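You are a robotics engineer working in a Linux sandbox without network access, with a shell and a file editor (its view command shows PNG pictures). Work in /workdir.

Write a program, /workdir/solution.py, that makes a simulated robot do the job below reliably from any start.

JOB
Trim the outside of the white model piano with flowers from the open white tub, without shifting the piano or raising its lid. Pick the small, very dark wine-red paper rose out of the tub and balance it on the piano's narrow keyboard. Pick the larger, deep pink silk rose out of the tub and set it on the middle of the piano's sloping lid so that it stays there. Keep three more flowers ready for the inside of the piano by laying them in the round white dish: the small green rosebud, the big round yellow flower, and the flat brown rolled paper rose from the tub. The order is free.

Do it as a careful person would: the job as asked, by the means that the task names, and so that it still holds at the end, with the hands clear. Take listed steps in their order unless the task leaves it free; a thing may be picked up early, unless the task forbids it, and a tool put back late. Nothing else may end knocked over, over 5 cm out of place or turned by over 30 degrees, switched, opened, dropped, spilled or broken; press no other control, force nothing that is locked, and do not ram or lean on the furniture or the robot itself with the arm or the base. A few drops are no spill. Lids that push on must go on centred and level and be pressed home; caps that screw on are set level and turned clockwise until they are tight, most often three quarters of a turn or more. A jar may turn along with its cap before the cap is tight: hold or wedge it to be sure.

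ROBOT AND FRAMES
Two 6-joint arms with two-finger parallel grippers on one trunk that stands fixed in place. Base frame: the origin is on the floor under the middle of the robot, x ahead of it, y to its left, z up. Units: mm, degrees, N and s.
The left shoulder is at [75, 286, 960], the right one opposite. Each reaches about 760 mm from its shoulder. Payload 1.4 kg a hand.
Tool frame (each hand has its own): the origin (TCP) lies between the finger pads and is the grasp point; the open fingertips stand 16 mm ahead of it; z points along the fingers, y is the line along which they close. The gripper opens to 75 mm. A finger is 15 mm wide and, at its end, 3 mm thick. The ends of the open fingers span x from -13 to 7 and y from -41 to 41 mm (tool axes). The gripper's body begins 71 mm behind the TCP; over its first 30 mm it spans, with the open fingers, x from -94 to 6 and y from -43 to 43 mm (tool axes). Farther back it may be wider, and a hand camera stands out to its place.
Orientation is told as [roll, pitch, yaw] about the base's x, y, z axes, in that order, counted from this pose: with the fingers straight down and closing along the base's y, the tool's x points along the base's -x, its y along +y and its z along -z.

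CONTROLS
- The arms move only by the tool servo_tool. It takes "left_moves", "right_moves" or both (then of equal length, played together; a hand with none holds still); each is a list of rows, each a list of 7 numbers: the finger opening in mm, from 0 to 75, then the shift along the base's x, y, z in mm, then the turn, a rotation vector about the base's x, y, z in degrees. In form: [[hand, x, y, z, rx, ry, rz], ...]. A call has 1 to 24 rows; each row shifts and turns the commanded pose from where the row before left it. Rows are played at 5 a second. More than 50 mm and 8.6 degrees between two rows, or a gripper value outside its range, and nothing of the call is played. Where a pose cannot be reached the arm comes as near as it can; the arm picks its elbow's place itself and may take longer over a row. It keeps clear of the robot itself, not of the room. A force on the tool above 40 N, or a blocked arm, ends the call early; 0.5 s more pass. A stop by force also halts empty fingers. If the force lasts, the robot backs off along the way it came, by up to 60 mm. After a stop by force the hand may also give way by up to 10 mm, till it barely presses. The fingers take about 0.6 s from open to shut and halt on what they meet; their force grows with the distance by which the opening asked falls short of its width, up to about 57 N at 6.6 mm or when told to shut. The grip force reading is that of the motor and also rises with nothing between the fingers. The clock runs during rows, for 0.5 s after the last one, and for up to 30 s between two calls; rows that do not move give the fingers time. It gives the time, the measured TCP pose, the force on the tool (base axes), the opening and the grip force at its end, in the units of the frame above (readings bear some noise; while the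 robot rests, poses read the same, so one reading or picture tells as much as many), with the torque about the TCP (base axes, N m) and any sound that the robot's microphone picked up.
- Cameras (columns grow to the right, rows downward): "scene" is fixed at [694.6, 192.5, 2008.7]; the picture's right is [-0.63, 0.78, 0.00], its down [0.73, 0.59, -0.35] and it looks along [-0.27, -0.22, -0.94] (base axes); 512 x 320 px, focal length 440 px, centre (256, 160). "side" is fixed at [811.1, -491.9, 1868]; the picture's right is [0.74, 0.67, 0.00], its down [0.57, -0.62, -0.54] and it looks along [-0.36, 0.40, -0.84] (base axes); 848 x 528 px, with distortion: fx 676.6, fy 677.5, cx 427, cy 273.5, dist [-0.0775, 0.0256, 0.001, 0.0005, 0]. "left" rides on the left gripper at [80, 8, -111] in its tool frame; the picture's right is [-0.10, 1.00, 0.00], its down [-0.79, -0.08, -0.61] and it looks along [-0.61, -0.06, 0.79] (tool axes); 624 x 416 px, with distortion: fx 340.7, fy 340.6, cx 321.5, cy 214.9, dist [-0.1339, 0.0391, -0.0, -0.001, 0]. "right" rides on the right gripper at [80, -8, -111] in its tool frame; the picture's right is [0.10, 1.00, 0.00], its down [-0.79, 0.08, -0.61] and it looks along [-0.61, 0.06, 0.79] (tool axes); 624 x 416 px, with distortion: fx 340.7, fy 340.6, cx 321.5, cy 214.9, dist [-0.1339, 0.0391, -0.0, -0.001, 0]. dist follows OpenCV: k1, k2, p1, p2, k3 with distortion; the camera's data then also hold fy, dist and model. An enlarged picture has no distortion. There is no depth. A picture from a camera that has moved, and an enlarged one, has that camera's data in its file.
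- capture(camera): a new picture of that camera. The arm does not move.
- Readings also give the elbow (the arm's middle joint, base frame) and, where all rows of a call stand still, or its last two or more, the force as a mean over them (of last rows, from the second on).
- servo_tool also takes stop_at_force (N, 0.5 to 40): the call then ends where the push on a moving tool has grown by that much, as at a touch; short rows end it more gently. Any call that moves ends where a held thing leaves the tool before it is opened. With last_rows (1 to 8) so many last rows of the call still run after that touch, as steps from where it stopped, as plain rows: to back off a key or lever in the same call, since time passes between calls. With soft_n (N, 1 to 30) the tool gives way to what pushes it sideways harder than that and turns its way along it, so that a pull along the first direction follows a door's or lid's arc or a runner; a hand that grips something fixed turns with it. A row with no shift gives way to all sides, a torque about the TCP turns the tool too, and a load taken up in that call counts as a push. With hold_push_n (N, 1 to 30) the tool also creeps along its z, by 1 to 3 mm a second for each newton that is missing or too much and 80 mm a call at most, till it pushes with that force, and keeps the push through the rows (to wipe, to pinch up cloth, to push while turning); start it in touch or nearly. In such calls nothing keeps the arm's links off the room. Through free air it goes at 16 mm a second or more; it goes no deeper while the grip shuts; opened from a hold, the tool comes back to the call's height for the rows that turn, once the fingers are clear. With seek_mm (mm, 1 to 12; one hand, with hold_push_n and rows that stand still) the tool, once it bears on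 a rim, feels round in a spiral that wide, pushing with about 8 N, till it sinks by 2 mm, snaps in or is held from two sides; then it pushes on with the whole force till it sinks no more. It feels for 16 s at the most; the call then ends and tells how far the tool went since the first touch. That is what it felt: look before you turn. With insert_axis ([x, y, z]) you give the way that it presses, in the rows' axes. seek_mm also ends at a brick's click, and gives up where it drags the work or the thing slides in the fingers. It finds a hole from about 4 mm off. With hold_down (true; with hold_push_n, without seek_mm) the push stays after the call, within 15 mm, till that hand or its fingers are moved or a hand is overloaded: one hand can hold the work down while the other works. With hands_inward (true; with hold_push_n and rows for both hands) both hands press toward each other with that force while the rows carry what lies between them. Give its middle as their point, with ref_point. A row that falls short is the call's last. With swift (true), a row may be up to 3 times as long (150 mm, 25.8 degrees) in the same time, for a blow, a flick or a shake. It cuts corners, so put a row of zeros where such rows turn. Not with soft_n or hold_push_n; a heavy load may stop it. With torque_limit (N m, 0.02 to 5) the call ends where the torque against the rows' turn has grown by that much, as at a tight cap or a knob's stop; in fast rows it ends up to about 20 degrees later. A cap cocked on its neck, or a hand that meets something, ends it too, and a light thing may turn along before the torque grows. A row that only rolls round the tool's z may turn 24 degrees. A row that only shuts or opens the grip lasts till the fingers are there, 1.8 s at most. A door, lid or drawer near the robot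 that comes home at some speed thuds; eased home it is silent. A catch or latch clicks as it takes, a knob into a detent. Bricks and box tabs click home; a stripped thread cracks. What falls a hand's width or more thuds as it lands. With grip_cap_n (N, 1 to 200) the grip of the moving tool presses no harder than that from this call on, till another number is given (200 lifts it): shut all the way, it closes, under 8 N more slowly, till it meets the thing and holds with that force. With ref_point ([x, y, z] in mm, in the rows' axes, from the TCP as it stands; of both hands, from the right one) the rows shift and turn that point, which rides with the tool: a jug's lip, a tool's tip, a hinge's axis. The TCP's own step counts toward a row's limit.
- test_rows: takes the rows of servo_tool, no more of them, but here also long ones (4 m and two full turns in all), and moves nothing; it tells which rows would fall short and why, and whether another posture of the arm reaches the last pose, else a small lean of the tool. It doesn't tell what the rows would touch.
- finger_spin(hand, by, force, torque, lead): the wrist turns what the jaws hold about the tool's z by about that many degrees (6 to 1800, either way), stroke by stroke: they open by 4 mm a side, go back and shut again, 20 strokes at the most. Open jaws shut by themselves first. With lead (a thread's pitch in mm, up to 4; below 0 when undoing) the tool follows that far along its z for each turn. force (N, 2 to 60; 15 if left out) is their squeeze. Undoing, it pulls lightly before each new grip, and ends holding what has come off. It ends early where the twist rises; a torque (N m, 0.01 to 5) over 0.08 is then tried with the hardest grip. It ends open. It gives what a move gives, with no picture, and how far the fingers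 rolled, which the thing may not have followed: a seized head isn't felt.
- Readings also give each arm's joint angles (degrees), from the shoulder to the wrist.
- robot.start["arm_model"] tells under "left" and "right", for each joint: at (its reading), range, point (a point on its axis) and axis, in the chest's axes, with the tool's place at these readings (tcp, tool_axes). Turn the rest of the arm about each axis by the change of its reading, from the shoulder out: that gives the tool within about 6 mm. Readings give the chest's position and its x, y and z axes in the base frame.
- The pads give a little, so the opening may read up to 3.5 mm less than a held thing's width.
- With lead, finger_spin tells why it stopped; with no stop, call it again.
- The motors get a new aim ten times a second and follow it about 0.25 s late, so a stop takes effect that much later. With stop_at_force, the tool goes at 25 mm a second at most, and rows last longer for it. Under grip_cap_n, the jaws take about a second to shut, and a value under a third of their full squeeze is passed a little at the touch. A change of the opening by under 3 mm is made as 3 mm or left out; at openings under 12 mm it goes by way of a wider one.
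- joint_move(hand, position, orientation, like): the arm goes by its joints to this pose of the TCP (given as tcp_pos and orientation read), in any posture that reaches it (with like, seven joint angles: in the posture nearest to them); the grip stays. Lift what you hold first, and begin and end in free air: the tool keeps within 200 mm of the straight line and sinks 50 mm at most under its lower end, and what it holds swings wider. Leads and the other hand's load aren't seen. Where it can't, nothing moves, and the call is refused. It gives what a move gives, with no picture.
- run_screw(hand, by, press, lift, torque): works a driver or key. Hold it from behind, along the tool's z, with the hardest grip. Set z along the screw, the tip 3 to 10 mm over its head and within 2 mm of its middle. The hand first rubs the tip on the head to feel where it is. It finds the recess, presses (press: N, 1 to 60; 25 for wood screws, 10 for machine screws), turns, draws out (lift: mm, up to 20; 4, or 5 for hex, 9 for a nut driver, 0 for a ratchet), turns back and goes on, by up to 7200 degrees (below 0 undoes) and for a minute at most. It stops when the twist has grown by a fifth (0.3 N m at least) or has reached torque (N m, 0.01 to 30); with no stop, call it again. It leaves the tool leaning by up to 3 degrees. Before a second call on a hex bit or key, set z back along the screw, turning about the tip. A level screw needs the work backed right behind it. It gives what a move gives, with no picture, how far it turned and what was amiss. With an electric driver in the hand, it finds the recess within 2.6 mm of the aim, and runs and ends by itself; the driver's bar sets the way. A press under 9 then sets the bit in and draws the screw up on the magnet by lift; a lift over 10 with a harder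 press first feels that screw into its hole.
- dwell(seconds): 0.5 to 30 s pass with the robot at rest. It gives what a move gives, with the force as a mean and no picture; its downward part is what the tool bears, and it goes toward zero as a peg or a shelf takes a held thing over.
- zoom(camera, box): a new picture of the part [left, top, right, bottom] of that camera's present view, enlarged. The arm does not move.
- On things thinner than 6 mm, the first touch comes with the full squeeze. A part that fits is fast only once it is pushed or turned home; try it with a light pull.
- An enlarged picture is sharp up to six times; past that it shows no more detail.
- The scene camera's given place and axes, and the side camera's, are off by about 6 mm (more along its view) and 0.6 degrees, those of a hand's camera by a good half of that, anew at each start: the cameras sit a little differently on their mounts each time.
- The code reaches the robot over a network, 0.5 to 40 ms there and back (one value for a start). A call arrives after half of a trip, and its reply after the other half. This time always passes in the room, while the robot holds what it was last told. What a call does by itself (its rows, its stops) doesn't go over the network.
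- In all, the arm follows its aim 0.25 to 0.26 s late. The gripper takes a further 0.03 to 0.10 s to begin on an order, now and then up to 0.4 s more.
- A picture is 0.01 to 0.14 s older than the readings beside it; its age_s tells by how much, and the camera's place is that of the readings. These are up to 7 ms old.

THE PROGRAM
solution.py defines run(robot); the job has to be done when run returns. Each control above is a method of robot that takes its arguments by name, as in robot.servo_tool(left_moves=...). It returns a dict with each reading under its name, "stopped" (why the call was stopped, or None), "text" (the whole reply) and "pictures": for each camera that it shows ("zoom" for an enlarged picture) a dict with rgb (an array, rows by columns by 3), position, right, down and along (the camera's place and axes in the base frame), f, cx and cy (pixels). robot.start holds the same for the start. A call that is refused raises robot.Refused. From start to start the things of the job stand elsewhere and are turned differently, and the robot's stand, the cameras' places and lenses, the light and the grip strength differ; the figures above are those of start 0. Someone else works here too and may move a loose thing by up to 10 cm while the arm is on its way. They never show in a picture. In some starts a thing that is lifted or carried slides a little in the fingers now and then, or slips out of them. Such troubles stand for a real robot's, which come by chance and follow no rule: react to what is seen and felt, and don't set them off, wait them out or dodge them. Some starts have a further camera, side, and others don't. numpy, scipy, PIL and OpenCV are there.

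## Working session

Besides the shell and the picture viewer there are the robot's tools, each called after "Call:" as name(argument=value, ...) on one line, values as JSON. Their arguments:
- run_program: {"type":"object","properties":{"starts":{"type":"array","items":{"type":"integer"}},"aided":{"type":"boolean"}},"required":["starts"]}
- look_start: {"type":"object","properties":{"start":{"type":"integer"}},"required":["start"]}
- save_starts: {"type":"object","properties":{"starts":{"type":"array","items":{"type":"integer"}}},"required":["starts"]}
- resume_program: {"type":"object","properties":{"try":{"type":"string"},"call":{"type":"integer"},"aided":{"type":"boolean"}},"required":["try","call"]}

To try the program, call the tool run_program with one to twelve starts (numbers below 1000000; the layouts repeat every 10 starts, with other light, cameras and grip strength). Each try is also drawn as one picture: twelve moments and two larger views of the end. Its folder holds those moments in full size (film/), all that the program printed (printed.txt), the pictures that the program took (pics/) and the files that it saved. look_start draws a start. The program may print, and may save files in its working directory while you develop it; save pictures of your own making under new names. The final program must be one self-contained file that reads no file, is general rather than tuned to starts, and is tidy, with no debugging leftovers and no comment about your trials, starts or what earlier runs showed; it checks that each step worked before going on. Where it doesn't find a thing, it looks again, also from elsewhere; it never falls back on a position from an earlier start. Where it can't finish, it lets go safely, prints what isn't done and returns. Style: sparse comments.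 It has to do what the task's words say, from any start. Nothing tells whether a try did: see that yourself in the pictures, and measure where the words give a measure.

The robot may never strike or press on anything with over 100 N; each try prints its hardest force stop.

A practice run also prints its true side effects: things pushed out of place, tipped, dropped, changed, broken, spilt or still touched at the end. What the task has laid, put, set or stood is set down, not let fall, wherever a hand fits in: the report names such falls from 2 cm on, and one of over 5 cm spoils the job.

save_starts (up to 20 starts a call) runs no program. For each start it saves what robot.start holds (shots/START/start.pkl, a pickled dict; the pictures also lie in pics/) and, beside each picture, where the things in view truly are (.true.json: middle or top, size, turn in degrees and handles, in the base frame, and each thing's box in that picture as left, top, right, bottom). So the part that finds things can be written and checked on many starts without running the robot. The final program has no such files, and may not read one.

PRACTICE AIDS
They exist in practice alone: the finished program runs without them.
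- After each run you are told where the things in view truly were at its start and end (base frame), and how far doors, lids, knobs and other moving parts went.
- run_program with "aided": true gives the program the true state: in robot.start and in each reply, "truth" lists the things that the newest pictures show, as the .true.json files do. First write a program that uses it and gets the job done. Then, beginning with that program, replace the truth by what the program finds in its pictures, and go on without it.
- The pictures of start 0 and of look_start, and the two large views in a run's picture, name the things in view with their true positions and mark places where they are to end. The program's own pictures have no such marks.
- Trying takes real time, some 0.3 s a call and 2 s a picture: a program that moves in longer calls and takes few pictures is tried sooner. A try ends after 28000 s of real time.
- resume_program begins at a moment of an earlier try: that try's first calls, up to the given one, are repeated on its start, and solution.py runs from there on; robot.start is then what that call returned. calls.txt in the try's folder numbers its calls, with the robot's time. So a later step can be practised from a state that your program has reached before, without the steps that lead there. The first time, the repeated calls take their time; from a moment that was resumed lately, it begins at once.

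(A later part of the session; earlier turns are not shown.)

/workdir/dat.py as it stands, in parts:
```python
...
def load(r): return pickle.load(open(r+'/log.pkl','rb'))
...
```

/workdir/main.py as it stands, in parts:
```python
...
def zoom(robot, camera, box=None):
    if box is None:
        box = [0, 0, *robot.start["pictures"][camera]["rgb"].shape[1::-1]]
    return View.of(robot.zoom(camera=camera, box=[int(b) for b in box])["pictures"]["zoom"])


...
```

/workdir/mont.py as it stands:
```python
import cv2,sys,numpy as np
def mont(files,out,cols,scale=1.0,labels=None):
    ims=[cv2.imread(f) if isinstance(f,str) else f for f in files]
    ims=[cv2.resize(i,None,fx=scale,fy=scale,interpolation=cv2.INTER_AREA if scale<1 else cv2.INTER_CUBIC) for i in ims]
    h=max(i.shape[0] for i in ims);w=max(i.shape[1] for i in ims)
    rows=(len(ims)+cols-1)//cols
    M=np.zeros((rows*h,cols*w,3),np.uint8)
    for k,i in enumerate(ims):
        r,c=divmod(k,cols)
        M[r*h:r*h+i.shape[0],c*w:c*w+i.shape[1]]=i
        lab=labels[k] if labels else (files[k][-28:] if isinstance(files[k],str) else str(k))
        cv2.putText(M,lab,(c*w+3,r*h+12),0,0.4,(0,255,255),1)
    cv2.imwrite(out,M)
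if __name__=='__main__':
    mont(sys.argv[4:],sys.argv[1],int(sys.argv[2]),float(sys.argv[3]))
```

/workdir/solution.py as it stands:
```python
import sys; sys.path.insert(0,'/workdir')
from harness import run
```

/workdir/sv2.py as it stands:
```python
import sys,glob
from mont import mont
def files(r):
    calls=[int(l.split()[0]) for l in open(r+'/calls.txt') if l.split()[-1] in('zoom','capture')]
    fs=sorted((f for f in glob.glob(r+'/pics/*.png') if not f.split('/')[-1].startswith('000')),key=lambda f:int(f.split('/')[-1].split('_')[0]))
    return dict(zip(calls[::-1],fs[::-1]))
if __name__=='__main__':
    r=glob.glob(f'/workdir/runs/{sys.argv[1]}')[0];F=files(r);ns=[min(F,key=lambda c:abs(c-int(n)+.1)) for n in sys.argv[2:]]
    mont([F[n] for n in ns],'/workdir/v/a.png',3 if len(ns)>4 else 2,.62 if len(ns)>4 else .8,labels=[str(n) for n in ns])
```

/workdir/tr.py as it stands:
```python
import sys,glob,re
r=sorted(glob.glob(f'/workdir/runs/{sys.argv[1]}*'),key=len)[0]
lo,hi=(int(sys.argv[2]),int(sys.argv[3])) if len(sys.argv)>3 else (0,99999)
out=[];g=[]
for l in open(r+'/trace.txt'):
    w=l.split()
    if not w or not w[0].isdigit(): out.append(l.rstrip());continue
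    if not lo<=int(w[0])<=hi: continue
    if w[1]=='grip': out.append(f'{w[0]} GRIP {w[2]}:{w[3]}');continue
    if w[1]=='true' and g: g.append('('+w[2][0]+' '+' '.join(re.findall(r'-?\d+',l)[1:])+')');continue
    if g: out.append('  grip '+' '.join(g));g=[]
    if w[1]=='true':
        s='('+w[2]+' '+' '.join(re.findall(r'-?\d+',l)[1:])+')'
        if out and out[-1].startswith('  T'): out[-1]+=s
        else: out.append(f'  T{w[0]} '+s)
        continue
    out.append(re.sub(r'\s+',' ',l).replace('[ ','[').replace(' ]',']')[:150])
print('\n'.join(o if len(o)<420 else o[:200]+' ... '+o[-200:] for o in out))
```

Call:
run_program(starts=[220,221,223,225,227,228], aided=true)

```text
start 220: the program ran to its end; ended at 361 s after 256 calls; force stops 0; side effects: none; picture: runs/109_start220/film.png
truly, at the start (base frame, mm): wine-red paper rose middle [584.0, -74.0, 775.0], turned -90.0 degrees; piano keyboard top [483.0, 47.0, 821.0], turned -60.0 degrees; pink silk rose middle [510.0, -100.0, 778.0], turned -90.0 degrees; piano lid top top [592.0, 135.0, 873.0], turned -60.0 degrees; green rosebud middle [377.0, 18.0, 773.0], turned -36.0 degrees; trinket dish middle [329.0, -153.0, 772.0], turned -173.0 degrees; yellow ranunculus middle [309.0, 85.0, 775.0], turned -179.0 degrees; rolled paper rose middle [584.0, -127.0, 771.0], turned -90.0 degrees; tall support block middle [520.0, 68.0, 853.0], turned -60.0 degrees; piano lid middle [564.0, 113.0, 873.0], turned to 11.9 degrees (shut 12.0, open 96.0); black tub lid middle [380.0, 260.0, 762.0], turned -90.0 degrees; model piano middle [570.0, 100.0, 808.0], turned -60.0 degrees; flower tub middle [530.0, -100.0, 789.0], turned -90.0 degrees; tall support block middle [625.0,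 129.0, 853.0], turned -60.0 degrees; glass mixing mat middle [613.0, 318.0, 762.0], turned -90.0 degrees
truly, at the end (base frame, mm): wine-red paper rose middle [479.0, 47.0, 833.0], turned -61.0 degrees; piano keyboard top [483.0, 47.0, 821.0], turned -60.0 degrees; pink silk rose middle [584.0, 131.0, 888.0], turned -81.0 degrees; piano lid top top [591.0, 135.0, 873.0], turned -60.0 degrees; green rosebud middle [310.0, -144.0, 781.0], turned -110.0 degrees; trinket dish middle [329.0, -153.0, 772.0], turned -173.0 degrees; yellow ranunculus middle [346.0, -150.0, 783.0], turned 144.0 degrees; rolled paper rose middle [324.0, -173.0, 776.0], turned -2.0 degrees; wooden plaque middle [350.0, 600.0, 766.0], turned -90.0 degrees; black tub lid middle [380.0, 260.0, 762.0], turned -90.0 degrees; wooden craft stick middle [350.0, 700.0, 761.0], turned -90.0 degrees; sanding block middle [350.0, 800.0, 776.0], turned -90.0 degrees
truly, parts that move: piano lid turns from 12 (shut) to 96 (open) degrees: 11.9 at the start, 11.9 to 11.9 on the way, 11.9 at the end
the wine-red paper rose is no longer where it was; looking again
all five flowers are in place

start 221: the program ran to its end; ended at 402 s after 314 calls; force stops 0; side effects: none; picture: runs/109_start221/film.png
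truly, at the start (base frame, mm): wine-red paper rose middle [534.0, -74.0, 775.0], turned -90.0 degrees; piano keyboard top [433.0, 47.0, 821.0], turned -60.0 degrees; pink silk rose middle [460.0, -100.0, 778.0], turned -90.0 degrees; piano lid top top [542.0, 135.0, 873.0], turned -60.0 degrees; green rosebud middle [316.0, -2.0, 773.0], turned 45.0 degrees; trinket dish middle [280.0, -111.0, 772.0], turned -118.0 degrees; yellow ranunculus middle [304.0, 116.0, 775.0], turned 32.0 degrees; rolled paper rose middle [534.0, -127.0, 771.0], turned -90.0 degrees; tall support block middle [470.0, 68.0, 853.0], turned -60.0 degrees; piano lid middle [514.0, 113.0, 873.0], turned to 11.9 degrees (shut 12.0, open 96.0); model piano middle [520.0, 100.0, 808.0], turned -60.0 degrees; black tub lid middle [330.0, 260.0, 762.0], turned -90.0 degrees; flower tub middle [480.0, -100.0, 789.0], turned -90.0 degrees; tall support block middle [575.0, 129.0, 853.0], turned -60.0 degrees; glass mixing mat middle [563.0, 318.0, 762.0], turned -90.0 degrees
truly, at the end (base frame, mm): wine-red paper rose middle [431.0, 46.0, 833.0], turned -120.0 degrees; piano keyboard top [433.0, 47.0, 821.0], turned -60.0 degrees; pink silk rose middle [520.0, 139.0, 887.0], turned -138.0 degrees; piano lid top top [542.0, 135.0, 873.0], turned -60.0 degrees; green rosebud middle [259.0, -105.0, 781.0], turned -20.0 degrees; trinket dish middle [280.0, -111.0, 772.0], turned -118.0 degrees; yellow ranunculus middle [293.0, -101.0, 783.0], turned -2.0 degrees; rolled paper rose middle [279.0, -131.0, 776.0], turned -92.0 degrees; wooden plaque middle [300.0, 600.0, 766.0], turned -90.0 degrees; black tub lid middle [330.0, 260.0, 762.0], turned -90.0 degrees; wooden craft stick middle [300.0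, 700.0, 761.0], turned -90.0 degrees; low spacer block middle [563.0, 451.0, 768.0], turned -97.0 degrees; sanding block middle [300.0, 800.0, 776.0], turned -90.0 degrees; glass mixing mat middle [563.0, 318.0, 762.0], turned -90.0 degrees
truly, parts that move: piano lid turns from 12 (shut) to 96 (open) degrees: 11.9 at the start, 11.9 to 11.9 on the way, 11.9 at the end
the left arm was stopped in row 5 (left hand): the held thing left the tool; the commanded pose is now the measured one; looking again
all five flowers are in place

start 223: the program ran to its end; ended at 439 s after 318 calls; force stops 0; side effects: none; picture: runs/109_start223/film.png
truly, at the start (base frame, mm): wine-red paper rose middle [584.0, -74.0, 775.0], turned -90.0 degrees; piano keyboard top [483.0, 47.0, 821.0], turned -60.0 degrees; pink silk rose middle [510.0, -100.0, 778.0], turned -90.0 degrees; piano lid top top [592.0, 135.0, 873.0], turned -60.0 degrees; green rosebud middle [382.0, 13.0, 773.0], turned 127.0 degrees; trinket dish middle [359.0, -128.0, 772.0], turned 2.0 degrees; yellow ranunculus middle [354.0, 131.0, 775.0], turned 149.0 degrees; rolled paper rose middle [584.0, -127.0, 771.0], turned -90.0 degrees; tall support block middle [520.0, 68.0, 853.0], turned -60.0 degrees; flower tub middle [530.0, -100.0, 789.0], turned -90.0 degrees; black tub lid middle [380.0, 260.0, 762.0], turned -90.0 degrees; piano lid middle [564.0, 113.0, 873.0], turned to 11.9 degrees (shut 12.0, open 96.0); model piano middle [570.0, 100.0, 808.0], turned -60.0 degrees; tall support block middle [625.0, 129.0, 853.0], turned -60.0 degrees
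truly, at the end (base frame, mm): wine-red paper rose middle [480.0, 47.0, 833.0], turned -117.0 degrees; piano keyboard top [483.0, 47.0, 821.0], turned -60.0 degrees; pink silk rose middle [584.0, 134.0, 887.0], turned -55.0 degrees; piano lid top top [592.0, 135.0, 873.0], turned -60.0 degrees; green rosebud middle [340.0, -119.0, 781.0], turned 58.0 degrees; trinket dish middle [358.0, -129.0, 772.0], turned 3.0 degrees; yellow ranunculus middle [374.0, -127.0, 783.0], turned 102.0 degrees; rolled paper rose middle [350.0, -152.0, 776.0], turned -14.0 degrees; wooden plaque middle [350.0, 600.0, 766.0], turned -90.0 degrees; black tub lid middle [380.0, 260.0, 762.0], turned -90.0 degrees; wooden craft stick middle [350.0, 700.0, 761.0], turned -90.0 degrees; sanding block middle [350.0, 800.0, 776.0], turned -90.0 degrees; low spacer block middle [613.0, 451.0, 768.0], turned -97.0 degrees
truly, parts that move: piano lid turns from 12 (shut) to 96 (open) degrees: 11.9 at the start, 11.9 to 11.9 on the way, 11.9 at the end
the pink silk rose was missed; looking again
all five flowers are in place

start 225: the program ran to its end; ended at 340 s after 260 calls; force stops 0; side effects: none; picture: runs/109_start225/film.png
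truly, at the start (base frame, mm): wine-red paper rose middle [584.0, -24.0, 775.0], turned -90.0 degrees; piano keyboard top [483.0, 97.0, 821.0], turned -60.0 degrees; pink silk rose middle [510.0, -50.0, 778.0], turned -90.0 degrees; piano lid top top [592.0, 185.0, 873.0], turned -60.0 degrees; green rosebud middle [383.0, 61.0, 773.0], turned 60.0 degrees; trinket dish middle [324.0, -99.0, 772.0], turned -73.0 degrees; yellow ranunculus middle [299.0, 61.0, 775.0], turned -12.0 degrees; rolled paper rose middle [584.0, -77.0, 771.0], turned -90.0 degrees; tall support block middle [520.0, 118.0, 853.0], turned -60.0 degrees; piano lid middle [564.0, 163.0, 873.0], turned to 11.9 degrees (shut 12.0, open 96.0); black tub lid middle [380.0, 310.0, 762.0], turned -90.0 degrees; model piano middle [570.0, 150.0, 808.0], turned -60.0 degrees; tall support block middle [625.0, 179.0, 853.0], turned -60.0 degrees; flower tub middle [530.0, -50.0, 789.0], turned -90.0 degrees
truly, at the end (base frame, mm): wine-red paper rose middle [481.0, 97.0, 833.0], turned -116.0 degrees; piano keyboard top [483.0, 97.0, 821.0], turned -60.0 degrees; pink silk rose middle [585.0, 183.0, 887.0], turned -65.0 degrees; piano lid top top [592.0, 185.0, 873.0], turned -60.0 degrees; green rosebud middle [303.0, -94.0, 781.0], turned -7.0 degrees; trinket dish middle [324.0, -99.0, 772.0], turned -73.0 degrees; yellow ranunculus middle [338.0, -86.0, 783.0], turned -30.0 degrees; rolled paper rose middle [321.0, -119.0, 776.0], turned 1.0 degrees; black tub lid middle [380.0, 310.0, 762.0], turned -90.0 degrees; wooden plaque middle [350.0, 650.0, 766.0], turned -90.0 degrees; wooden craft stick middle [350.0, 750.0, 761.0], turned -90.0 degrees
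truly, parts that move: piano lid turns from 12 (shut) to 96 (open) degrees: 11.9 at the start, 11.9 to 11.9 on the way, 11.9 at the end
all five flowers are in place

start 227: the program ran to its end; ended at 389 s after 293 calls; force stops 0; side effects: none; picture: runs/109_start227/film.png
truly, at the start (base frame, mm): wine-red paper rose middle [584.0, -24.0, 775.0], turned -90.0 degrees; piano keyboard top [483.0, 97.0, 821.0], turned -60.0 degrees; pink silk rose middle [510.0, -50.0, 778.0], turned -90.0 degrees; piano lid top top [591.0, 185.0, 873.0], turned -60.0 degrees; green rosebud middle [394.0, 92.0, 773.0], turned -12.0 degrees; trinket dish middle [337.0, -88.0, 772.0], turned 72.0 degrees; yellow ranunculus middle [334.0, 27.0, 775.0], turned -157.0 degrees; rolled paper rose middle [584.0, -77.0, 771.0], turned -90.0 degrees; tall support block middle [520.0, 118.0, 853.0], turned -60.0 degrees; piano lid middle [564.0, 163.0, 873.0], turned to 11.9 degrees (shut 12.0, open 96.0); black tub lid middle [380.0, 310.0, 762.0], turned -90.0 degrees; model piano middle [570.0, 150.0, 808.0], turned -60.0 degrees; flower tub middle [530.0, -50.0, 789.0], turned -90.0 degrees; tall support block middle [625.0, 179.0, 853.0], turned -60.0 degrees
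truly, at the end (base frame, mm): wine-red paper rose middle [479.0, 96.0, 834.0], turned -111.0 degrees; piano keyboard top [483.0, 97.0, 821.0], turned -60.0 degrees; pink silk rose middle [584.0, 185.0, 887.0], turned -27.0 degrees; piano lid top top [591.0, 185.0, 873.0], turned -60.0 degrees; green rosebud middle [315.0, -81.0, 781.0], turned -85.0 degrees; trinket dish middle [337.0, -88.0, 772.0], turned 72.0 degrees; yellow ranunculus middle [353.0, -79.0, 783.0], turned 178.0 degrees; rolled paper rose middle [332.0, -110.0, 776.0], turned -9.0 degrees; black tub lid middle [380.0, 310.0, 762.0], turned -90.0 degrees; wooden plaque middle [350.0, 650.0, 766.0], turned -90.0 degrees; wooden craft stick middle [350.0, 750.0, 761.0], turned -90.0 degrees
truly, parts that move: piano lid turns from 12 (shut) to 96 (open) degrees: 11.9 at the start, 11.9 to 11.9 on the way, 11.9 at the end
the pink silk rose is no longer where it was; looking again
all five flowers are in place

start 228: the program ran to its end; ended at 832 s after 669 calls; force stops 0; side effects: spare flower broken; picture: runs/109_start228/film.png
truly, at the start (base frame, mm): wine-red paper rose middle [584.0, -74.0, 775.0], turned -90.0 degrees; piano keyboard top [483.0, 47.0, 821.0], turned -60.0 degrees; pink silk rose middle [510.0, -100.0, 778.0], turned -90.0 degrees; piano lid top top [592.0, 135.0, 873.0], turned -60.0 degrees; green rosebud middle [375.0, -30.0, 773.0], turned -69.0 degrees; trinket dish middle [354.0, -141.0, 772.0], turned 93.0 degrees; yellow ranunculus middle [336.0, 127.0, 775.0], turned 81.0 degrees; rolled paper rose middle [584.0, -127.0, 771.0], turned -90.0 degrees; tall support block middle [520.0, 68.0, 853.0], turned -60.0 degrees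; black tub lid middle [380.0, 260.0, 762.0], turned -90.0 degrees; flower tub middle [530.0, -100.0, 789.0], turned -90.0 degrees; piano lid middle [564.0, 113.0, 873.0], turned to 11.9 degrees (shut 12.0, open 96.0); model piano middle [570.0, 100.0, 808.0], turned -60.0 degrees; tall support block middle [625.0, 129.0, 853.0], turned -60.0 degrees
truly, at the end (base frame, mm): wine-red paper rose middle [605.0, -121.0, 774.0], turned -94.0 degrees; piano keyboard top [483.0, 47.0, 821.0], turned -60.0 degrees; pink silk rose middle [588.0, 132.0, 888.0], turned -65.0 degrees; piano lid top top [592.0, 135.0, 873.0], turned -60.0 degrees; green rosebud middle [337.0, -134.0, 781.0], turned -137.0 degrees; trinket dish middle [354.0, -142.0, 772.0], turned 93.0 degrees; yellow ranunculus middle [371.0, -140.0, 783.0], turned 31.0 degrees; rolled paper rose middle [346.0, -165.0, 776.0], turned -10.0 degrees; wooden plaque middle [350.0, 600.0, 766.0], turned -90.0 degrees; black tub lid middle [380.0, 260.0, 762.0], turned -90.0 degrees; wooden craft stick middle [350.0, 700.0, 761.0], turned -90.0 degrees; sanding block middle [350.0, 800.0, 776.0], turned -90.0 degrees; low spacer block middle [613.0, 451.0, 768.0], turned -97.0 degrees
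truly, parts that move: piano lid turns from 12 (shut) to 96 (open) degrees: 11.9 at the start, 11.9 to 11.9 on the way, 11.9 at the end
the wine-red paper rose is no longer where it was; looking again
the wine-red paper rose was missed; looking again
the wine-red paper rose was missed; looking again
the wine-red paper rose was missed; looking again
the wine-red paper rose was missed; looking again
the wine-red paper rose was missed; looking again
the wine-red paper rose was missed; looking again
the wine-red paper rose was missed; looking again
the wine-red paper rose was missed; looking again
not in place: wine-red paper rose
```

```bash
cd /workdir && n=$(grep -n "PLAN wine" runs/109_start228/trace.txt | head -1 | cut -d: -f2 | cut -d' ' -f1); python tr.py 109_start228 $n $((n+190))
```

```text
212 PLAN wine-red paper rose right (45, 0) 44 bite 6.5 3.8 1.7 [469. 46.2 821.7] 
  T214 (wine 585 -132 775 -88 0)
216 sighted None 
216 PRINT the wine-red paper rose is no longer where it was; looking again 
228 PLAN wine-red paper rose right (35, -6) 36 bite 4.5 9.9 6.4 [461.5 59.3 821.7] 
231 sighted [0.6 -1.9 -0.9] 
233 sighted [0.6 -2.6 -0.8] 
233 pick 35.0 off [2. -0.7 0.9] 
235 sighted [0.8 -2.9 -0.6] 
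235 pick 19.0 off [0.1 0.2 0.4] 
237 sighted [0.7 -2.8 -0.4] 
237 pick 8 off [-0.3 -0.3 -0.1] 
239 sighted [0.9 -2.5 -0.2] 
239 pick 0 off [-0.1 0.2 -1.3] 
240 STOPPED stopped in row 3 (right hand): the held thing left the tool; the commanded pose is now the measured one 
  T240 (wine 585 -129 775 -84 7)(tub 531 -100 789 -90 0)(wine 585 -131 775 -84 2)
243 GRIP 20.9:0.3
246 STOPPED stopped in row 3 (right hand): the held thing left the tool; the commanded pose is now the measured one 
  T246 (wine 585 -130 775 -83 6)
249 GRIP 20.6:0.1
  T250 (wine 586 -129 775 -82 2)(wine 586 -130 775 -84 0)
257 GRIP 19.7:0.3
  T258 (wine 586 -129 775 -84 2)
259 STOPPED stopped in row 3 (right hand): the held thing left the tool; the commanded pose is now the measured one 
  T259 (wine 586 -130 775 -84 3)
262 GRIP 18.6:0.6
  T263 (wine 586 -129 775 -84 2)
264 STOPPED stopped in row 3 (right hand): the held thing left the tool; the commanded pose is now the measured one 
  T264 (wine 586 -130 775 -84 1)
267 GRIP 18.0:1.0
  T268 (wine 586 -129 775 -84 2)
270 PRINT the wine-red paper rose was missed; looking again 
282 PLAN wine-red paper rose right (35, -6) 35 bite 4.5 8.0 6.4 [461.6 59.3 821.7] 
285 sighted [0.5 -2.7 -1.1] 
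288 sighted [0.3 -2.7 -0.8] 
288 pick 35.0 off [-1. 0.2 -2.2] 
290 sighted [0.6 -3. -0.6] 
290 pick 19.0 off [-1.6 0.3 -0.5] 
292 sighted [0.3 -2.5 -0.3] 
292 pick 8 off [-0.7 0.3 -0.3] 
294 sighted [0.3 -2.2 -0.2] 
294 pick 0 off [-0.5 0.3 -1.3] 
  T295 (wine 587 -128 775 -84 1)
298 GRIP 20.0:0.4
  T299 (wine 587 -127 775 -83 2)(tub 532 -100 789 -90 0)
306 GRIP 18.8:0.8
  T309 (wine 587 -129 775 -82 1)
312 GRIP 18.8:0.8
  T313 (wine 588 -125 775 -81 2)(tub 533 -97 789 -89 0)(wine 588 -127 775 -85 2)
318 GRIP 19.1:0.7
  T319 (wine 588 -126 775 -84 2)
321 STOPPED stopped in row 3 (right hand): the held thing left the tool; the commanded pose is now the measured one 
  T321 (wine 588 -129 775 -83 2)
324 GRIP 17.7:1.0
  T325 (wine 588 -128 775 -83 2)
327 PRINT the wine-red paper rose was missed; looking again 
339 PLAN wine-red paper rose right (35, -6) 35 bite 4.5 10.8 6.5 [461.6 59.3 821.7] 
342 sighted [0.3 -2.5 -1.1] 
344 sighted [-0.3 -2.6 -0.7] 
344 pick 35.0 off [-1.6 -0.8 -1.8] 
346 sighted [0.1 -2.8 -0.5] 
346 pick 19.0 off [-1.1 -0.1 -1.1] 
348 sighted [-1.5 -2.5 -0.3] 
348 pick 8 off [-0.6 -0.1 -0.8] 
351 sighted [-0.5 -1.4 -0.1] 
351 pick 0 off [0.5 0. -0.8] 
  T352 (wine 590 -127 775 -83 1)
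355 GRIP 20.6:0.4
  T357 (wine 589 -127 775 -83 1)
360 GRIP 20.3:0.5
  T361 (wine 590 -127 775 -83 2)
365 GRIP 20.0:0.3
370 GRIP 18.8:0.5
  T371 (wine 590 -126 775 -84 2)
372 STOPPED stopped in row 2 (right hand): the held thing left the tool; the commanded pose is now the measured one 
  T372 (wine 590 -127 775 -84 3)
375 GRIP 18.0:0.9
  T376 (wine 591 -126 775 -84 2)
378 PRINT the wine-red paper rose was missed; looking again 
390 PLAN wine-red paper rose right (35, -6) 35 bite 4.5 8.0 6.5 [461.6 59.3 821.7] 
393 sighted [0.3 -2.7 -1.1] 
395 sighted [0.3 -2.8 -0.8] 
395 pick 35.0 off [0.1 -0.3 0.4] 
397 sighted [0.4 -2.7 -0.6] 
397 pick 19.0 off [0.6 0.2 0.1] 
399 sighted [-0.2 -2.7 -0.4] 
399 pick 8 off [0.7 -0.2 -0.] 
401 sighted [-0.1 -2.7 -0.2] 
401 pick 0 off [-0.5 -0.5 0.] 
  T402 (wine 591 -127 775 -83 2)
```

```bash
cd /workdir && python - <<'E'
import pickle,numpy as np
s,log=pickle.load(open('runs/109_start228/log.pkl','rb'))
for i in range(233,250):
    n,k,r=log[i]
    if n!='servo_tool': continue
    w=[x for x in r['truth'] if 'wine' in x['name']]
    print(i+1,k['right_moves'][-1][0],k.get('grip_cap_n'),round(r['clock'],1),r['right_tcp_pos'],r['right_orientation'],r['right_ft_force'],r['right_opening'],r['right_gripper_force'],w and (w[0]['centre'],w[0]['tilt'],w[0].get('size')),r.get('heard'))
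print(log[239][2]['text'][:900])
print(w)
E
python sv2.py 109_start228 233 237 239 285 294 351
```

```text
234 36.0 None 305.5 [581.4, -122.7, 810.3] [-3.5, -37.1, -11.9] [-1.7, -1.5, 1.8] 35.7 0.0 ([585.0, -132.0, 775.0], 0, [27.0, 33.0, 23.0]) None
236 36.0 None 306.9 [581.1, -123.2, 798.7] [-3.8, -36.8, -11.4] [-1.0, -0.9, 1.1] 35.7 0.1 ([585.0, -132.0, 775.0], 0, [27.0, 33.0, 23.0]) None
238 36.0 None 308.0 [581.3, -122.7, 789.4] [-3.7, -37.0, -11.5] [-4.7, -1.6, 2.1] 35.7 0.0 ([585.0, -132.0, 775.0], 0, [27.0, 33.0, 23.0]) None
240 21.0 1.0 310.6 [582.1, -124.5, 789.6] [-3.7, -37.0, -11.8] [-1.9, -0.9, 0.1] 20.6 0.9 ([585.0, -129.0, 775.0], 7, [27.0, 33.0, 23.0]) None
241 21.0 1.0 311.7 [582.0, -124.2, 789.9] [-3.6, -36.9, -11.7] [-1.2, -0.4, 0.5] 20.9 0.2 ([585.0, -131.0, 775.0], 2, [27.0, 33.0, 23.0]) None
242 21.0 1.0 312.8 [582.0, -124.2, 789.9] [-3.6, -36.9, -11.7] [-0.1, 0.4, 1.1] 20.9 0.5 ([585.0, -131.0, 775.0], 2, [27.0, 33.0, 23.0]) None
243 21.0 1.0 313.9 [582.0, -124.2, 789.9] [-3.6, -37.0, -11.7] [-0.7, -0.2, 0.0] 20.9 0.3 ([585.0, -131.0, 775.0], 2, [27.0, 33.0, 23.0]) None
244 36.0 None 315.5 [582.0, -124.2, 789.9] [-3.6, -37.0, -11.7] [-0.9, 0.7, 0.2] 36.0 0.0 ([585.0, -131.0, 775.0], 1, [27.0, 33.0, 23.0]) None
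245 36.0 None 316.6 [581.5, -121.7, 790.7] [-3.4, -37.0, -11.7] [4.0, 1.7, -0.4] 36.0 0.1 ([585.0, -131.0, 775.0], 1, [27.0, 33.0, 23.0]) None
246 20.2 1.0 319.2 [580.6, -122.4, 789.6] [-3.5, -36.9, -11.7] [-1.8, -1.4, 0.3] 20.6 0.0 ([585.0, -130.0, 775.0], 6, [27.0, 33.0, 23.0]) None
247 20.2 1.0 320.3 [580.6, -122.4, 789.7] [-3.5, -36.9, -11.7] [-0.1, -0.7, 0.0] 20.6 0.1 ([585.0, -130.0, 775.0], 8, [27.0, 33.0, 23.0]) None
248 20.2 1.0 321.4 [580.6, -122.4, 789.7] [-3.5, -36.9, -11.7] [0.4, -0.8, 0.6] 20.6 0.1 ([585.0, -130.0, 775.0], 7, [27.0, 33.0, 23.0]) None
249 20.2 1.0 322.6 [580.6, -122.4, 789.7] [-3.5, -36.9, -11.7] [-0.6, -0.7, -0.5] 20.6 0.0 ([585.0, -130.0, 775.0], 6, [27.0, 33.0, 23.0]) None
250 36.0 None 324.1 [579.7, -122.6, 789.4] [-3.7, -36.7, -11.5] [-1.9, -1.3, -0.1] 35.7 0.1 ([586.0, -129.0, 775.0], 2, [27.0, 33.0, 23.0]) None
clock: 310.6
left_tcp_pos: [240.4, 455.7, 998.3]
left_orientation: [0.8, -2.6, 32.5]
left_ft_force: [0.5, -0.6, 0.0]
left_mean force: [0.15, 0.17, -0.13]
left_moment: [0.02, 0.01, 0.02]
left_opening: 53.4
left_gripper_force: 0.2
left_joint angles: [-39.2, -0.2, 0.0, 100.3, 77.3, 90.5, -6.6]
left_elbow: [74.9, 312.0, 1224.0]
right_tcp_pos: [582.1, -124.5, 789.6]
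right_orientation: [-3.7, -37.0, -11.8]
right_ft_force: [-1.9, -0.9, 0.1]
right_mean force: [-0.09, -0.31, 1.34]
right_moment: [-0.1, 0.0, 0.03]
right_opening: 20.6
right_gripper_force: 0.9
right_joint angles: [23.4, 54.3, 0.0, 73.1, 22.9, 113.4, 30.1]
right_elbow: [275.2, -207.0, 1114.0]
right joints allow a turn about the tool's z of: [90.0, -150.0]
chest position: [-0.1, -0.0, 960.0]
chest axes: [[1.0, 0.0, 0.0], [0.0, 1.0, 0.0], [0.0, 0.0, 1.0]]
stopped in row 3 (right hand): the held thing left the tool; the commanded pose is
[{'name': 'wine-red paper rose', 'centre': [586.0, -129.0, 775.0], 'size': [27.0, 33.0, 23.0], 'yaw': -82.0, 'tilt': 2, 'foot_top_z': [762.0, 787.0]}]
```

View /workdir/v/a.png

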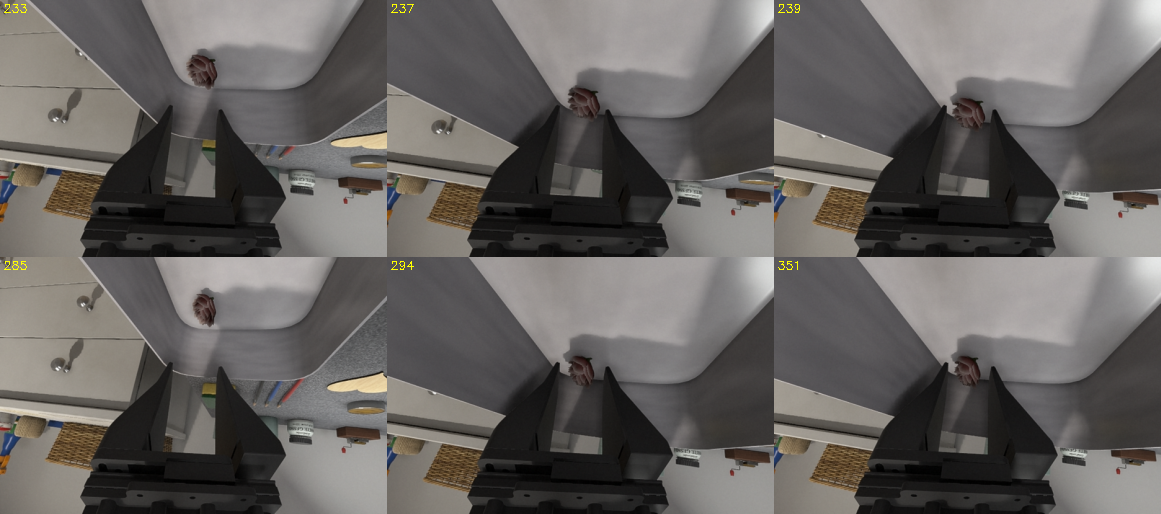

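```bash
cd /workdir && cat > ex13.py <<'E'
import numpy as np,time
def run(robot):
    V=eval(open('/workdir/variants.txt').read());h=V['hand'];t=robot.start['clock']
    time.sleep(V.get('sleep',0))
    for step in V['steps']:
        if step=='d': r=robot.dwell(seconds=0.5)
        elif step=='z':
            robot.zoom(camera=h,box=[250,130,400,230]);continue
        else:
            rows,cap=step
            r=robot.servo_tool(**{h+'_moves':[[float(v) for v in (list(x)+[0]*7)[:7]] if isinstance(x,tuple) else [float(x)]+[0.]*6 for x in rows]},**({'grip_cap_n':cap} if cap else {}))
        w=[x for x in r['truth'] if 'wine' in x['name']]
        ws=f"{[int(x) for x in w[0]['centre']]} y{w[0]['yaw']:.0f} t{w[0]['tilt']}" if w else ''
        print(f"[{r['clock']-t:.1f}s {r[h+'_opening']}:{r[h+'_gripper_force']} {ws}{'!' if r['stopped'] else ''}]",end=' ')
        t=r['clock']
E
echo "import sys; sys.path.insert(0,'/workdir')
from ex13 import run" > solution.py
echo "dict(hand='right',steps=['z',([32],200),'d','z',([29],200),'d','z',([26],200),'d','d','z',([23],200),'d','d','z',([26,29,32,35],200),'z'])" > variants.txt
```

```text
(no output)
```

Call:
resume_program(try="109_start228", call=239, aided=true)

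```text
start 228: the program ran to its end; ended at 320 s after 17 calls; force stops 0; side effects: none; picture: runs/110_start228/film.png
truly, at the start (base frame, mm): wine-red paper rose middle [584.0, -74.0, 775.0], turned -90.0 degrees; piano keyboard top [483.0, 47.0, 821.0], turned -60.0 degrees; pink silk rose middle [510.0, -100.0, 778.0], turned -90.0 degrees; piano lid top top [592.0, 135.0, 873.0], turned -60.0 degrees; green rosebud middle [375.0, -30.0, 773.0], turned -69.0 degrees; trinket dish middle [354.0, -141.0, 772.0], turned 93.0 degrees; yellow ranunculus middle [336.0, 127.0, 775.0], turned 81.0 degrees; rolled paper rose middle [584.0, -127.0, 771.0], turned -90.0 degrees; tall support block middle [520.0, 68.0, 853.0], turned -60.0 degrees; black tub lid middle [380.0, 260.0, 762.0], turned -90.0 degrees; flower tub middle [530.0, -100.0, 789.0], turned -90.0 degrees; piano lid middle [564.0, 113.0, 873.0], turned to 11.9 degrees (shut 12.0, open 96.0); model piano middle [570.0, 100.0, 808.0], turned -60.0 degrees; tall support block middle [625.0, 129.0, 853.0], turned -60.0 degrees
truly, at the end (base frame, mm): wine-red paper rose middle [585.0, -131.0, 775.0], turned -86.0 degrees; piano keyboard top [483.0, 47.0, 821.0], turned -60.0 degrees; pink silk rose middle [588.0, 132.0, 888.0], turned -64.0 degrees; piano lid top top [592.0, 135.0, 873.0], turned -60.0 degrees; green rosebud middle [337.0, -134.0, 781.0], turned -137.0 degrees; trinket dish middle [354.0, -142.0, 772.0], turned 93.0 degrees; yellow ranunculus middle [371.0, -140.0, 783.0], turned 31.0 degrees; rolled paper rose middle [346.0, -165.0, 776.0], turned -10.0 degrees; flower tub middle [531.0, -101.0, 789.0], turned -90.0 degrees; tall support block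 middle [520.0, 68.0, 853.0], turned -60.0 degrees; model piano middle [570.0, 100.0, 808.0], turned -60.0 degrees; piano lid middle [564.0, 113.0, 873.0], turned to 11.9 degrees (shut 12.0, open 96.0); art brush middle [820.0, -56.0, 765.0], turned 0.0 degrees; sponge middle [850.0, -135.0, 776.0]; tall support block middle [625.0, 129.0, 853.0], turned -60.0 degrees; art brush middle [820.0, -28.0, 765.0], turned 0.0 degrees
truly, parts that move: piano lid turns from 12 (shut) to 96 (open) degrees: 11.9 at the start, 11.9 to 11.9 on the way, 11.9 at the end
[1.3s 31.9:0.1 [585, -132, 775] y-88 t0] [1.0s 31.9:0.1 [585, -132, 775] y-88 t0] [1.2s 28.7:0.2 [585, -132, 775] y-88 t0] [1.0s 28.7:0.1 [585, -132, 775] y-88 t0] [1.3s 25.8:0.1 [585, -131, 775] y-86 t0] [1.0s 25.8:0.1 [585, -131, 775] y-86 t0] [1.0s 25.8:0.5 [585, -131, 775] y-86 t1] [0.7s 21.2:1.8 [585, -131, 775] y-86 t1] [1.0s 21.2:1.6 [585, -131, 775] y-86 t1] [1.0s 21.2:1.9 [585, -131, 775] y-86 t1] [1.5s 35.1:0.1 [585, -131, 775] y-86 t0]
```

```bash
cd /workdir && cat > zs.py <<'E'
import sys,glob,cv2,numpy as np
r=sorted(glob.glob(f'/workdir/runs/{sys.argv[1]}*'))[0];n=int(sys.argv[2])
fs=sorted(glob.glob(r+'/pics/*zoom.png'),key=lambda f:int(f.split('/')[-1].split('_')[0]))[-n:]
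ims=[(255*(cv2.resize(cv2.imread(f),(420,280))/255.)**0.7).astype(np.uint8) for f in fs]
ims+=[ims[0]*0]*(-len(ims)%3)
cv2.imwrite('/workdir/v/a.png',np.vstack([np.hstack(ims[i:i+3]) for i in range(0,len(ims),3)]))
E
python zs.py 110_ 6
```

```text
(no output)
```

View /workdir/v/a.png

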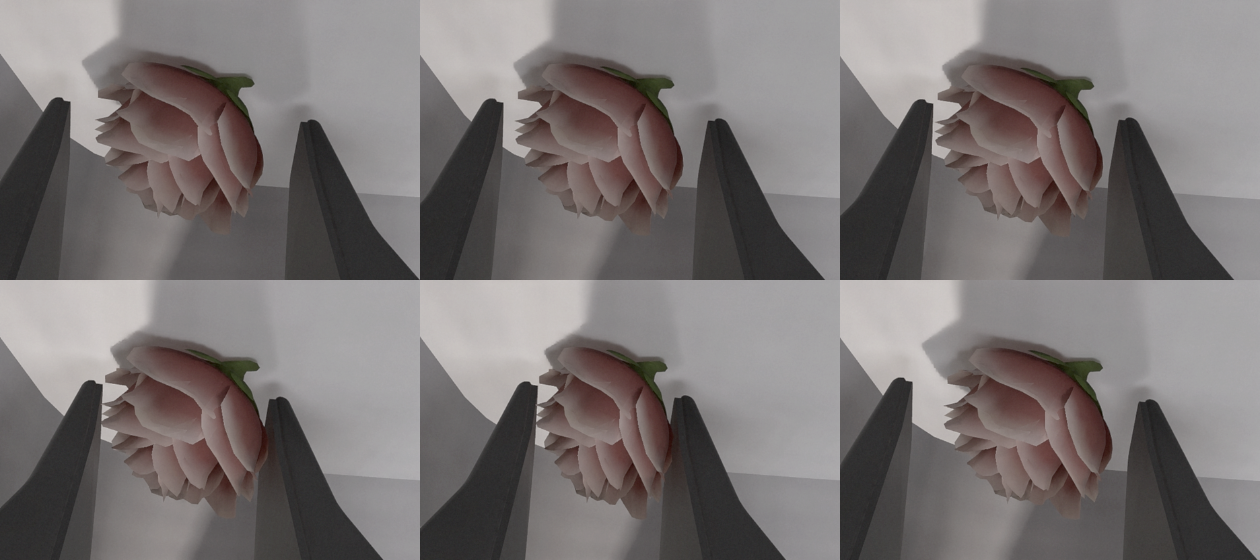

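```bash
cd /workdir && echo "dict(hand='right',steps=['z'])" > variants.txt
```

```text
(no output)
```

Call:
resume_program(try="109_start228", call=240, aided=true)

```text
start 228: the program ran to its end; ended at 311 s after 1 calls; force stops 0; side effects: spare flower broken; spare flower is still touched; picture: runs/111_start228/film.png
truly, at the start (base frame, mm): wine-red paper rose middle [584.0, -74.0, 775.0], turned -90.0 degrees; piano keyboard top [483.0, 47.0, 821.0], turned -60.0 degrees; pink silk rose middle [510.0, -100.0, 778.0], turned -90.0 degrees; piano lid top top [592.0, 135.0, 873.0], turned -60.0 degrees; green rosebud middle [375.0, -30.0, 773.0], turned -69.0 degrees; trinket dish middle [354.0, -141.0, 772.0], turned 93.0 degrees; yellow ranunculus middle [336.0, 127.0, 775.0], turned 81.0 degrees; rolled paper rose middle [584.0, -127.0, 771.0], turned -90.0 degrees; tall support block middle [520.0, 68.0, 853.0], turned -60.0 degrees; black tub lid middle [380.0, 260.0, 762.0], turned -90.0 degrees; flower tub middle [530.0, -100.0, 789.0], turned -90.0 degrees; piano lid middle [564.0, 113.0, 873.0], turned to 11.9 degrees (shut 12.0, open 96.0); model piano middle [570.0, 100.0, 808.0], turned -60.0 degrees; tall support block middle [625.0, 129.0, 853.0], turned -60.0 degrees
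truly, at the end (base frame, mm): wine-red paper rose middle [585.0, -129.0, 775.0], turned -84.0 degrees; piano keyboard top [483.0, 47.0, 821.0], turned -60.0 degrees; pink silk rose middle [588.0, 132.0, 888.0], turned -64.0 degrees; piano lid top top [592.0, 135.0, 873.0], turned -60.0 degrees; green rosebud middle [337.0, -134.0, 781.0], turned -137.0 degrees; trinket dish middle [354.0, -142.0, 772.0], turned 93.0 degrees; yellow ranunculus middle [371.0, -140.0, 783.0], turned 31.0 degrees; rolled paper rose middle [346.0, -165.0, 776.0], turned -10.0 degrees; flower tub middle [531.0, -100.0, 789.0], turned -90.0 degrees; model piano middle [570.0, 100.0, 808.0], turned -60.0 degrees; piano lid middle [564.0, 113.0, 873.0], turned to 11.9 degrees (shut 12.0, open 96.0); art brush middle [820.0, -56.0, 765.0], turned 0.0 degrees; sponge middle [850.0, -135.0, 776.0]; tall support block middle [625.0, 129.0, 853.0], turned -60.0 degrees; art brush middle [820.0, -28.0, 765.0], turned 0.0 degrees; art brush middle [820.0, 0.0, 765.0], turned 0.0 degrees
truly, parts that move: piano lid turns from 12 (shut) to 96 (open) degrees: 11.9 at the start, 11.9 to 11.9 on the way, 11.9 at the end
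```

Call:
resume_program(try="090_start117", call=222, aided=true)

```text
start 117: the program ran to its end; ended at 297 s after 1 calls; force stops 0; side effects: spare flower broken; spare flower is still touched; picture: runs/112_start117/film.png
truly, at the start (base frame, mm): wine-red paper rose middle [584.0, -24.0, 775.0], turned -90.0 degrees; piano keyboard top [483.0, 97.0, 821.0], turned -60.0 degrees; pink silk rose middle [510.0, -50.0, 778.0], turned -90.0 degrees; piano lid top top [592.0, 185.0, 873.0], turned -60.0 degrees; green rosebud middle [394.0, 92.0, 773.0], turned -12.0 degrees; trinket dish middle [337.0, -88.0, 772.0], turned 72.0 degrees; yellow ranunculus middle [334.0, 27.0, 775.0], turned -157.0 degrees; rolled paper rose middle [584.0, -77.0, 771.0], turned -90.0 degrees; tall support block middle [520.0, 118.0, 853.0], turned -60.0 degrees; piano lid middle [564.0, 163.0, 873.0], turned to 11.9 degrees (shut 12.0, open 96.0); model piano middle [570.0, 150.0, 808.0], turned -60.0 degrees; black tub lid middle [380.0, 310.0, 762.0], turned -90.0 degrees; flower tub middle [530.0, -50.0, 789.0], turned -90.0 degrees; tall support block middle [625.0, 179.0, 853.0], turned -60.0 degrees
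truly, at the end (base frame, mm): piano keyboard top [483.0, 97.0, 821.0], turned -60.0 degrees; pink silk rose middle [585.0, 183.0, 887.0], turned -63.0 degrees; piano lid top top [592.0, 185.0, 873.0], turned -60.0 degrees; green rosebud middle [315.0, -85.0, 781.0], turned -94.0 degrees; trinket dish middle [337.0, -88.0, 772.0], turned 72.0 degrees; yellow ranunculus middle [345.0, -70.0, 784.0], turned 159.0 degrees; rolled paper rose middle [331.0, -111.0, 776.0], turned -8.0 degrees; flower tub middle [530.0, -52.0, 789.0], turned -91.0 degrees; model piano middle [570.0, 150.0, 808.0], turned -60.0 degrees; piano lid middle [564.0, 163.0, 873.0], turned to 11.9 degrees (shut 12.0, open 96.0); tall support block middle [625.0, 179.0, 853.0], turned -60.0 degrees; art brush middle [820.0, -6.0, 765.0], turned 0.0 degrees; large wooden heart middle [759.0, 140.0, 761.0], turned -85.0 degrees; art brush middle [820.0, 22.0, 765.0], turned 0.0 degrees; art brush middle [820.0, 50.0, 765.0], turned 0.0 degrees; sponge middle [850.0, -85.0, 776.0]
truly, parts that move: piano lid turns from 12 (shut) to 96 (open) degrees: 11.9 at the start, 11.9 to 11.9 on the way, 11.9 at the end
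```

```bash
cd /workdir && python - <<'E'
import pickle,numpy as np
s,log=pickle.load(open('runs/109_start228/log.pkl','rb'))
seen=set()
for n,k,r in log:
    if n not in seen: seen.add(n);print(n,list(r.keys()))
E
cat ex10.py | head -40; cat ex11.py | head -40
```

```text
servo_tool ['stopped', 'text', 'clock', 'left_tcp_pos', 'left_orientation', 'left_ft_force', 'left_mean force', 'left_moment', 'left_opening', 'left_gripper_force', 'left_joint angles', 'left_elbow', 'right_tcp_pos', 'right_orientation', 'right_ft_force', 'right_mean force', 'right_moment', 'right_opening', 'right_gripper_force', 'right_joint angles', 'right_elbow', "right joints allow a turn about the tool's z of", 'chest position', 'chest axes', 'truth', 'pictures']
capture ['stopped', 'text', 'taken', 'truth', 'pictures']
zoom ['stopped', 'text', '4.16 times; it has an f, cx and cy of its own', 'truth', 'pictures']
test_rows ['stopped', 'text', 'every row is in reach', 'truth', 'pictures']
import numpy as np
def run(robot):
    V=eval(open('/workdir/variants.txt').read());h=V['hand'];o=[robot.start[h+'_opening']];last=[None]
    def mv(ops,**k):
        r=robot.servo_tool(**{h+'_moves':[[float(x)]+[0.]*6 for x in ops]},**k);o[0]=r[h+'_opening'];last[0]=r
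        if r.get('heard') or r['stopped']: print(r.get('heard'),r['stopped'])
        return r[h+'_gripper_force']
    out=[]
    for cap in V['caps']:
        F=[]
        for _ in range(9):
            b=o[0];f=mv([0,0,0],grip_cap_n=cap);F=F+[f] if abs(o[0]-b)<0.6 else []
            if len(F)==3: break
        w=[x for x in last[0]['truth'] if V['name'] in x['name']]
        out.append(f"{cap}>{o[0]}:{np.mean(F):.1f}"+(f"(t{w[0]['tilt']},z{w[0]['centre'][2]:.0f})" if w else ''))
        a=round(o[0]);mv([a+3,a+6][:V.get('n',2)])
    print(' '.join(out))
import numpy as np
def run(robot):
    V=eval(open('/workdir/variants.txt').read());h=V['hand'];t=[robot.start['clock']]
    def mv(ops,**k):
        r=robot.servo_tool(**{h+'_moves':[[float(x)]+[0.]*6 for x in ops]},**k)
        if r.get('heard') or r['stopped']: print(r.get('heard'),r['stopped'])
        return r
    for seq in V['seqs']:
        out=[]
        for op,cap in seq:
            r=mv([op],**({'grip_cap_n':cap} if cap else {}));dt=r['clock']-t[0];o=r[h+'_opening'];F=[]
            if op<28:
                for _ in range(3): r=robot.dwell(seconds=0.5);F.append(r[h+'_gripper_force'])
            t[0]=r['clock'];w=[x for x in r['truth'] if V['name'] in x['name']][0]
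            out.append(f"{op}{'c%g'%cap if cap else ''}>{o}"+(f"/{r[h+'_opening']}" if r[h+'_opening']!=o else '')+(f":{np.mean(F):.1f}(t{w['tilt']} {dt:.1f}s)" if F else ''))
        print(' '.join(out),[int(x) for x in w['centre']],[int(x) for x in w['size']])
```

```bash
cd /workdir && cat > ex17.py <<'E'
import numpy as np,time,pickle
def run(robot):
    V=eval(open('/workdir/variants.txt').read());h=V['hand'];S=[]
    def mv(rows,cap=None,e=0.): return robot.servo_tool(**{h+'_moves':[[float(x),0,0,e,0,0,0] for x in rows]},**({'grip_cap_n':cap} if cap else {}))
    for st,to,cap,n in V['runs']:
        a=mv([st],200);r=mv([to],cap,0.02);seq=[]
        for i in range(n):
            c=robot.capture(camera=h);p=c['pictures'][h]
            seq.append((c['taken'],p.get('age_s'),p['rgb'][150:230,230:420].copy()));time.sleep(V['dt'])
        e=robot.dwell(seconds=0.5);print(a[h+'_opening'],r['clock']-a['clock'],r['clock'],r[h+'_opening'],r[h+'_gripper_force'],seq[0][:2],seq[-1][:2],e[h+'_opening'],e[h+'_gripper_force'],r['stopped'])
        S.append((a[h+'_opening'],r['clock'],e[h+'_opening'],seq))
        mv(range(round(e[h+'_opening'])+3,34,3))
    pickle.dump(S,open('poll.pkl','wb'))
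E
echo "import sys; sys.path.insert(0,'/workdir')
from ex17 import run" > solution.py
echo "dict(hand='right',dt=0.02,runs=[(40,0,1.0,36),(38,0,1.0,36)])" > variants.txt
```

```text
(no output)
```

Call:
resume_program(try="109_start228", call=239, aided=true)

```text
start 228: the program ran to its end; ended at 321 s after 80 calls; force stops 0; side effects: none; picture: runs/113_start228/film.png
truly, at the start (base frame, mm): wine-red paper rose middle [584.0, -74.0, 775.0], turned -90.0 degrees; piano keyboard top [483.0, 47.0, 821.0], turned -60.0 degrees; pink silk rose middle [510.0, -100.0, 778.0], turned -90.0 degrees; piano lid top top [592.0, 135.0, 873.0], turned -60.0 degrees; green rosebud middle [375.0, -30.0, 773.0], turned -69.0 degrees; trinket dish middle [354.0, -141.0, 772.0], turned 93.0 degrees; yellow ranunculus middle [336.0, 127.0, 775.0], turned 81.0 degrees; rolled paper rose middle [584.0, -127.0, 771.0], turned -90.0 degrees; tall support block middle [520.0, 68.0, 853.0], turned -60.0 degrees; black tub lid middle [380.0, 260.0, 762.0], turned -90.0 degrees; flower tub middle [530.0, -100.0, 789.0], turned -90.0 degrees; piano lid middle [564.0, 113.0, 873.0], turned to 11.9 degrees (shut 12.0, open 96.0); model piano middle [570.0, 100.0, 808.0], turned -60.0 degrees; tall support block middle [625.0, 129.0, 853.0], turned -60.0 degrees
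truly, at the end (base frame, mm): wine-red paper rose middle [585.0, -131.0, 775.0], turned -86.0 degrees; piano keyboard top [483.0, 47.0, 821.0], turned -60.0 degrees; pink silk rose middle [588.0, 132.0, 888.0], turned -64.0 degrees; piano lid top top [592.0, 135.0, 873.0], turned -60.0 degrees; green rosebud middle [337.0, -134.0, 781.0], turned -137.0 degrees; trinket dish middle [354.0, -142.0, 772.0], turned 93.0 degrees; yellow ranunculus middle [371.0, -140.0, 783.0], turned 31.0 degrees; rolled paper rose middle [346.0, -165.0, 776.0], turned -10.0 degrees; flower tub middle [531.0, -101.0, 789.0], turned -90.0 degrees; model piano middle [570.0, 100.0, 808.0], turned -60.0 degrees; piano lid middle [564.0, 113.0, 873.0], turned to 11.9 degrees (shut 12.0, open 96.0); art brush middle [820.0, -56.0, 765.0], turned 0.0 degrees; sponge middle [850.0, -135.0, 776.0]; tall support block middle [625.0, 129.0, 853.0], turned -60.0 degrees; art brush middle [820.0, -28.0, 765.0], turned 0.0 degrees; art brush middle [820.0, 0.0, 765.0], turned 0.0 degrees
truly, parts that move: piano lid turns from 12 (shut) to 96 (open) degrees: 11.9 at the start, 11.9 to 11.9 on the way, 11.9 at the end
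39.7 1.7000000000000455 310.6 24.1 0.2 ('', 0.022) ('', 0.047) 19.4 3.7 None
38.0 2.099999999999966 317.2 20.9 4.0 ('', 0.033) ('', 0.035) 20.6 2.7 None
```

```bash
cd /workdir && cat > pollv.py <<'E'
import pickle,sys,glob,numpy as np,cv2
r=sorted(glob.glob(f'runs/{sys.argv[1]}*'))[0]
S=pickle.load(open(r+'/poll.pkl','rb'))
print([l.split()[1] for l in open(r+'/calls.txt')][:45])
for a,t,e,seq in S:
    out=[]
    for _,age,im in seq:
        g=im[52:60].astype(float).mean((0,2));lo,hi=g.min(),np.median(g[85:100]);th=(lo+hi)/2
        m=92;l=m
        while g[l]>th:l-=1
        k=m
        while g[k]>th:k+=1
        out.append((k-(th-g[k])/(g[k-1]-g[k]))-(l+(th-g[l])/(g[l+1]-g[l])))
    out=np.array(out);print(a,e,np.round(out/out[-1]*e,1))
cv2.imwrite('v/a.png',cv2.resize(S[0][3][0][2][...,::-1],None,fx=4,fy=4))
E
python pollv.py 113_
```

```text
['3.8', '7.9', '7.9', '8.0', '8.1', '8.1', '8.2', '8.2', '8.3', '8.4', '8.5', '8.5', '8.6', '8.6', '8.7', '8.8', '8.8', '13.7', '13.7', '16.1', '16.1', '18.2', '18.2', '21.6', '21.6', '24.3', '24.3', '27.4', '27.4', '32.0', '37.9', '37.9', '40.5', '40.5', '42.6', '42.6', '46.2', '46.2', '48.5', '48.5', '50.6', '50.6', '54.6', '68.1', '69.0']
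39.7 19.4 [22.6 22.2 21.4 21.3 21.9 21.8 22.6 22.2 21.6 23.4 22.4 22.1 22.3 21.3
 21.  21.5 21.9 21.8 20.9 20.7 20.2 19.8 19.9 20.  19.4 19.3 19.2 19.
 19.2 19.1 19.2 19.4 19.3 19.4 19.5 19.4]
38.0 20.6 [21.  20.8 20.6 20.5 20.8 19.1 19.1 19.1 20.6 20.5 20.7 20.6 20.8 20.5
 20.6 20.7 20.7 20.7 20.5 20.4 20.5 20.7 20.5 20.6 20.7 19.6 20.7 20.6
 20.6 20.5 20.5 20.7 19.  20.4 20.5 20.6]
```

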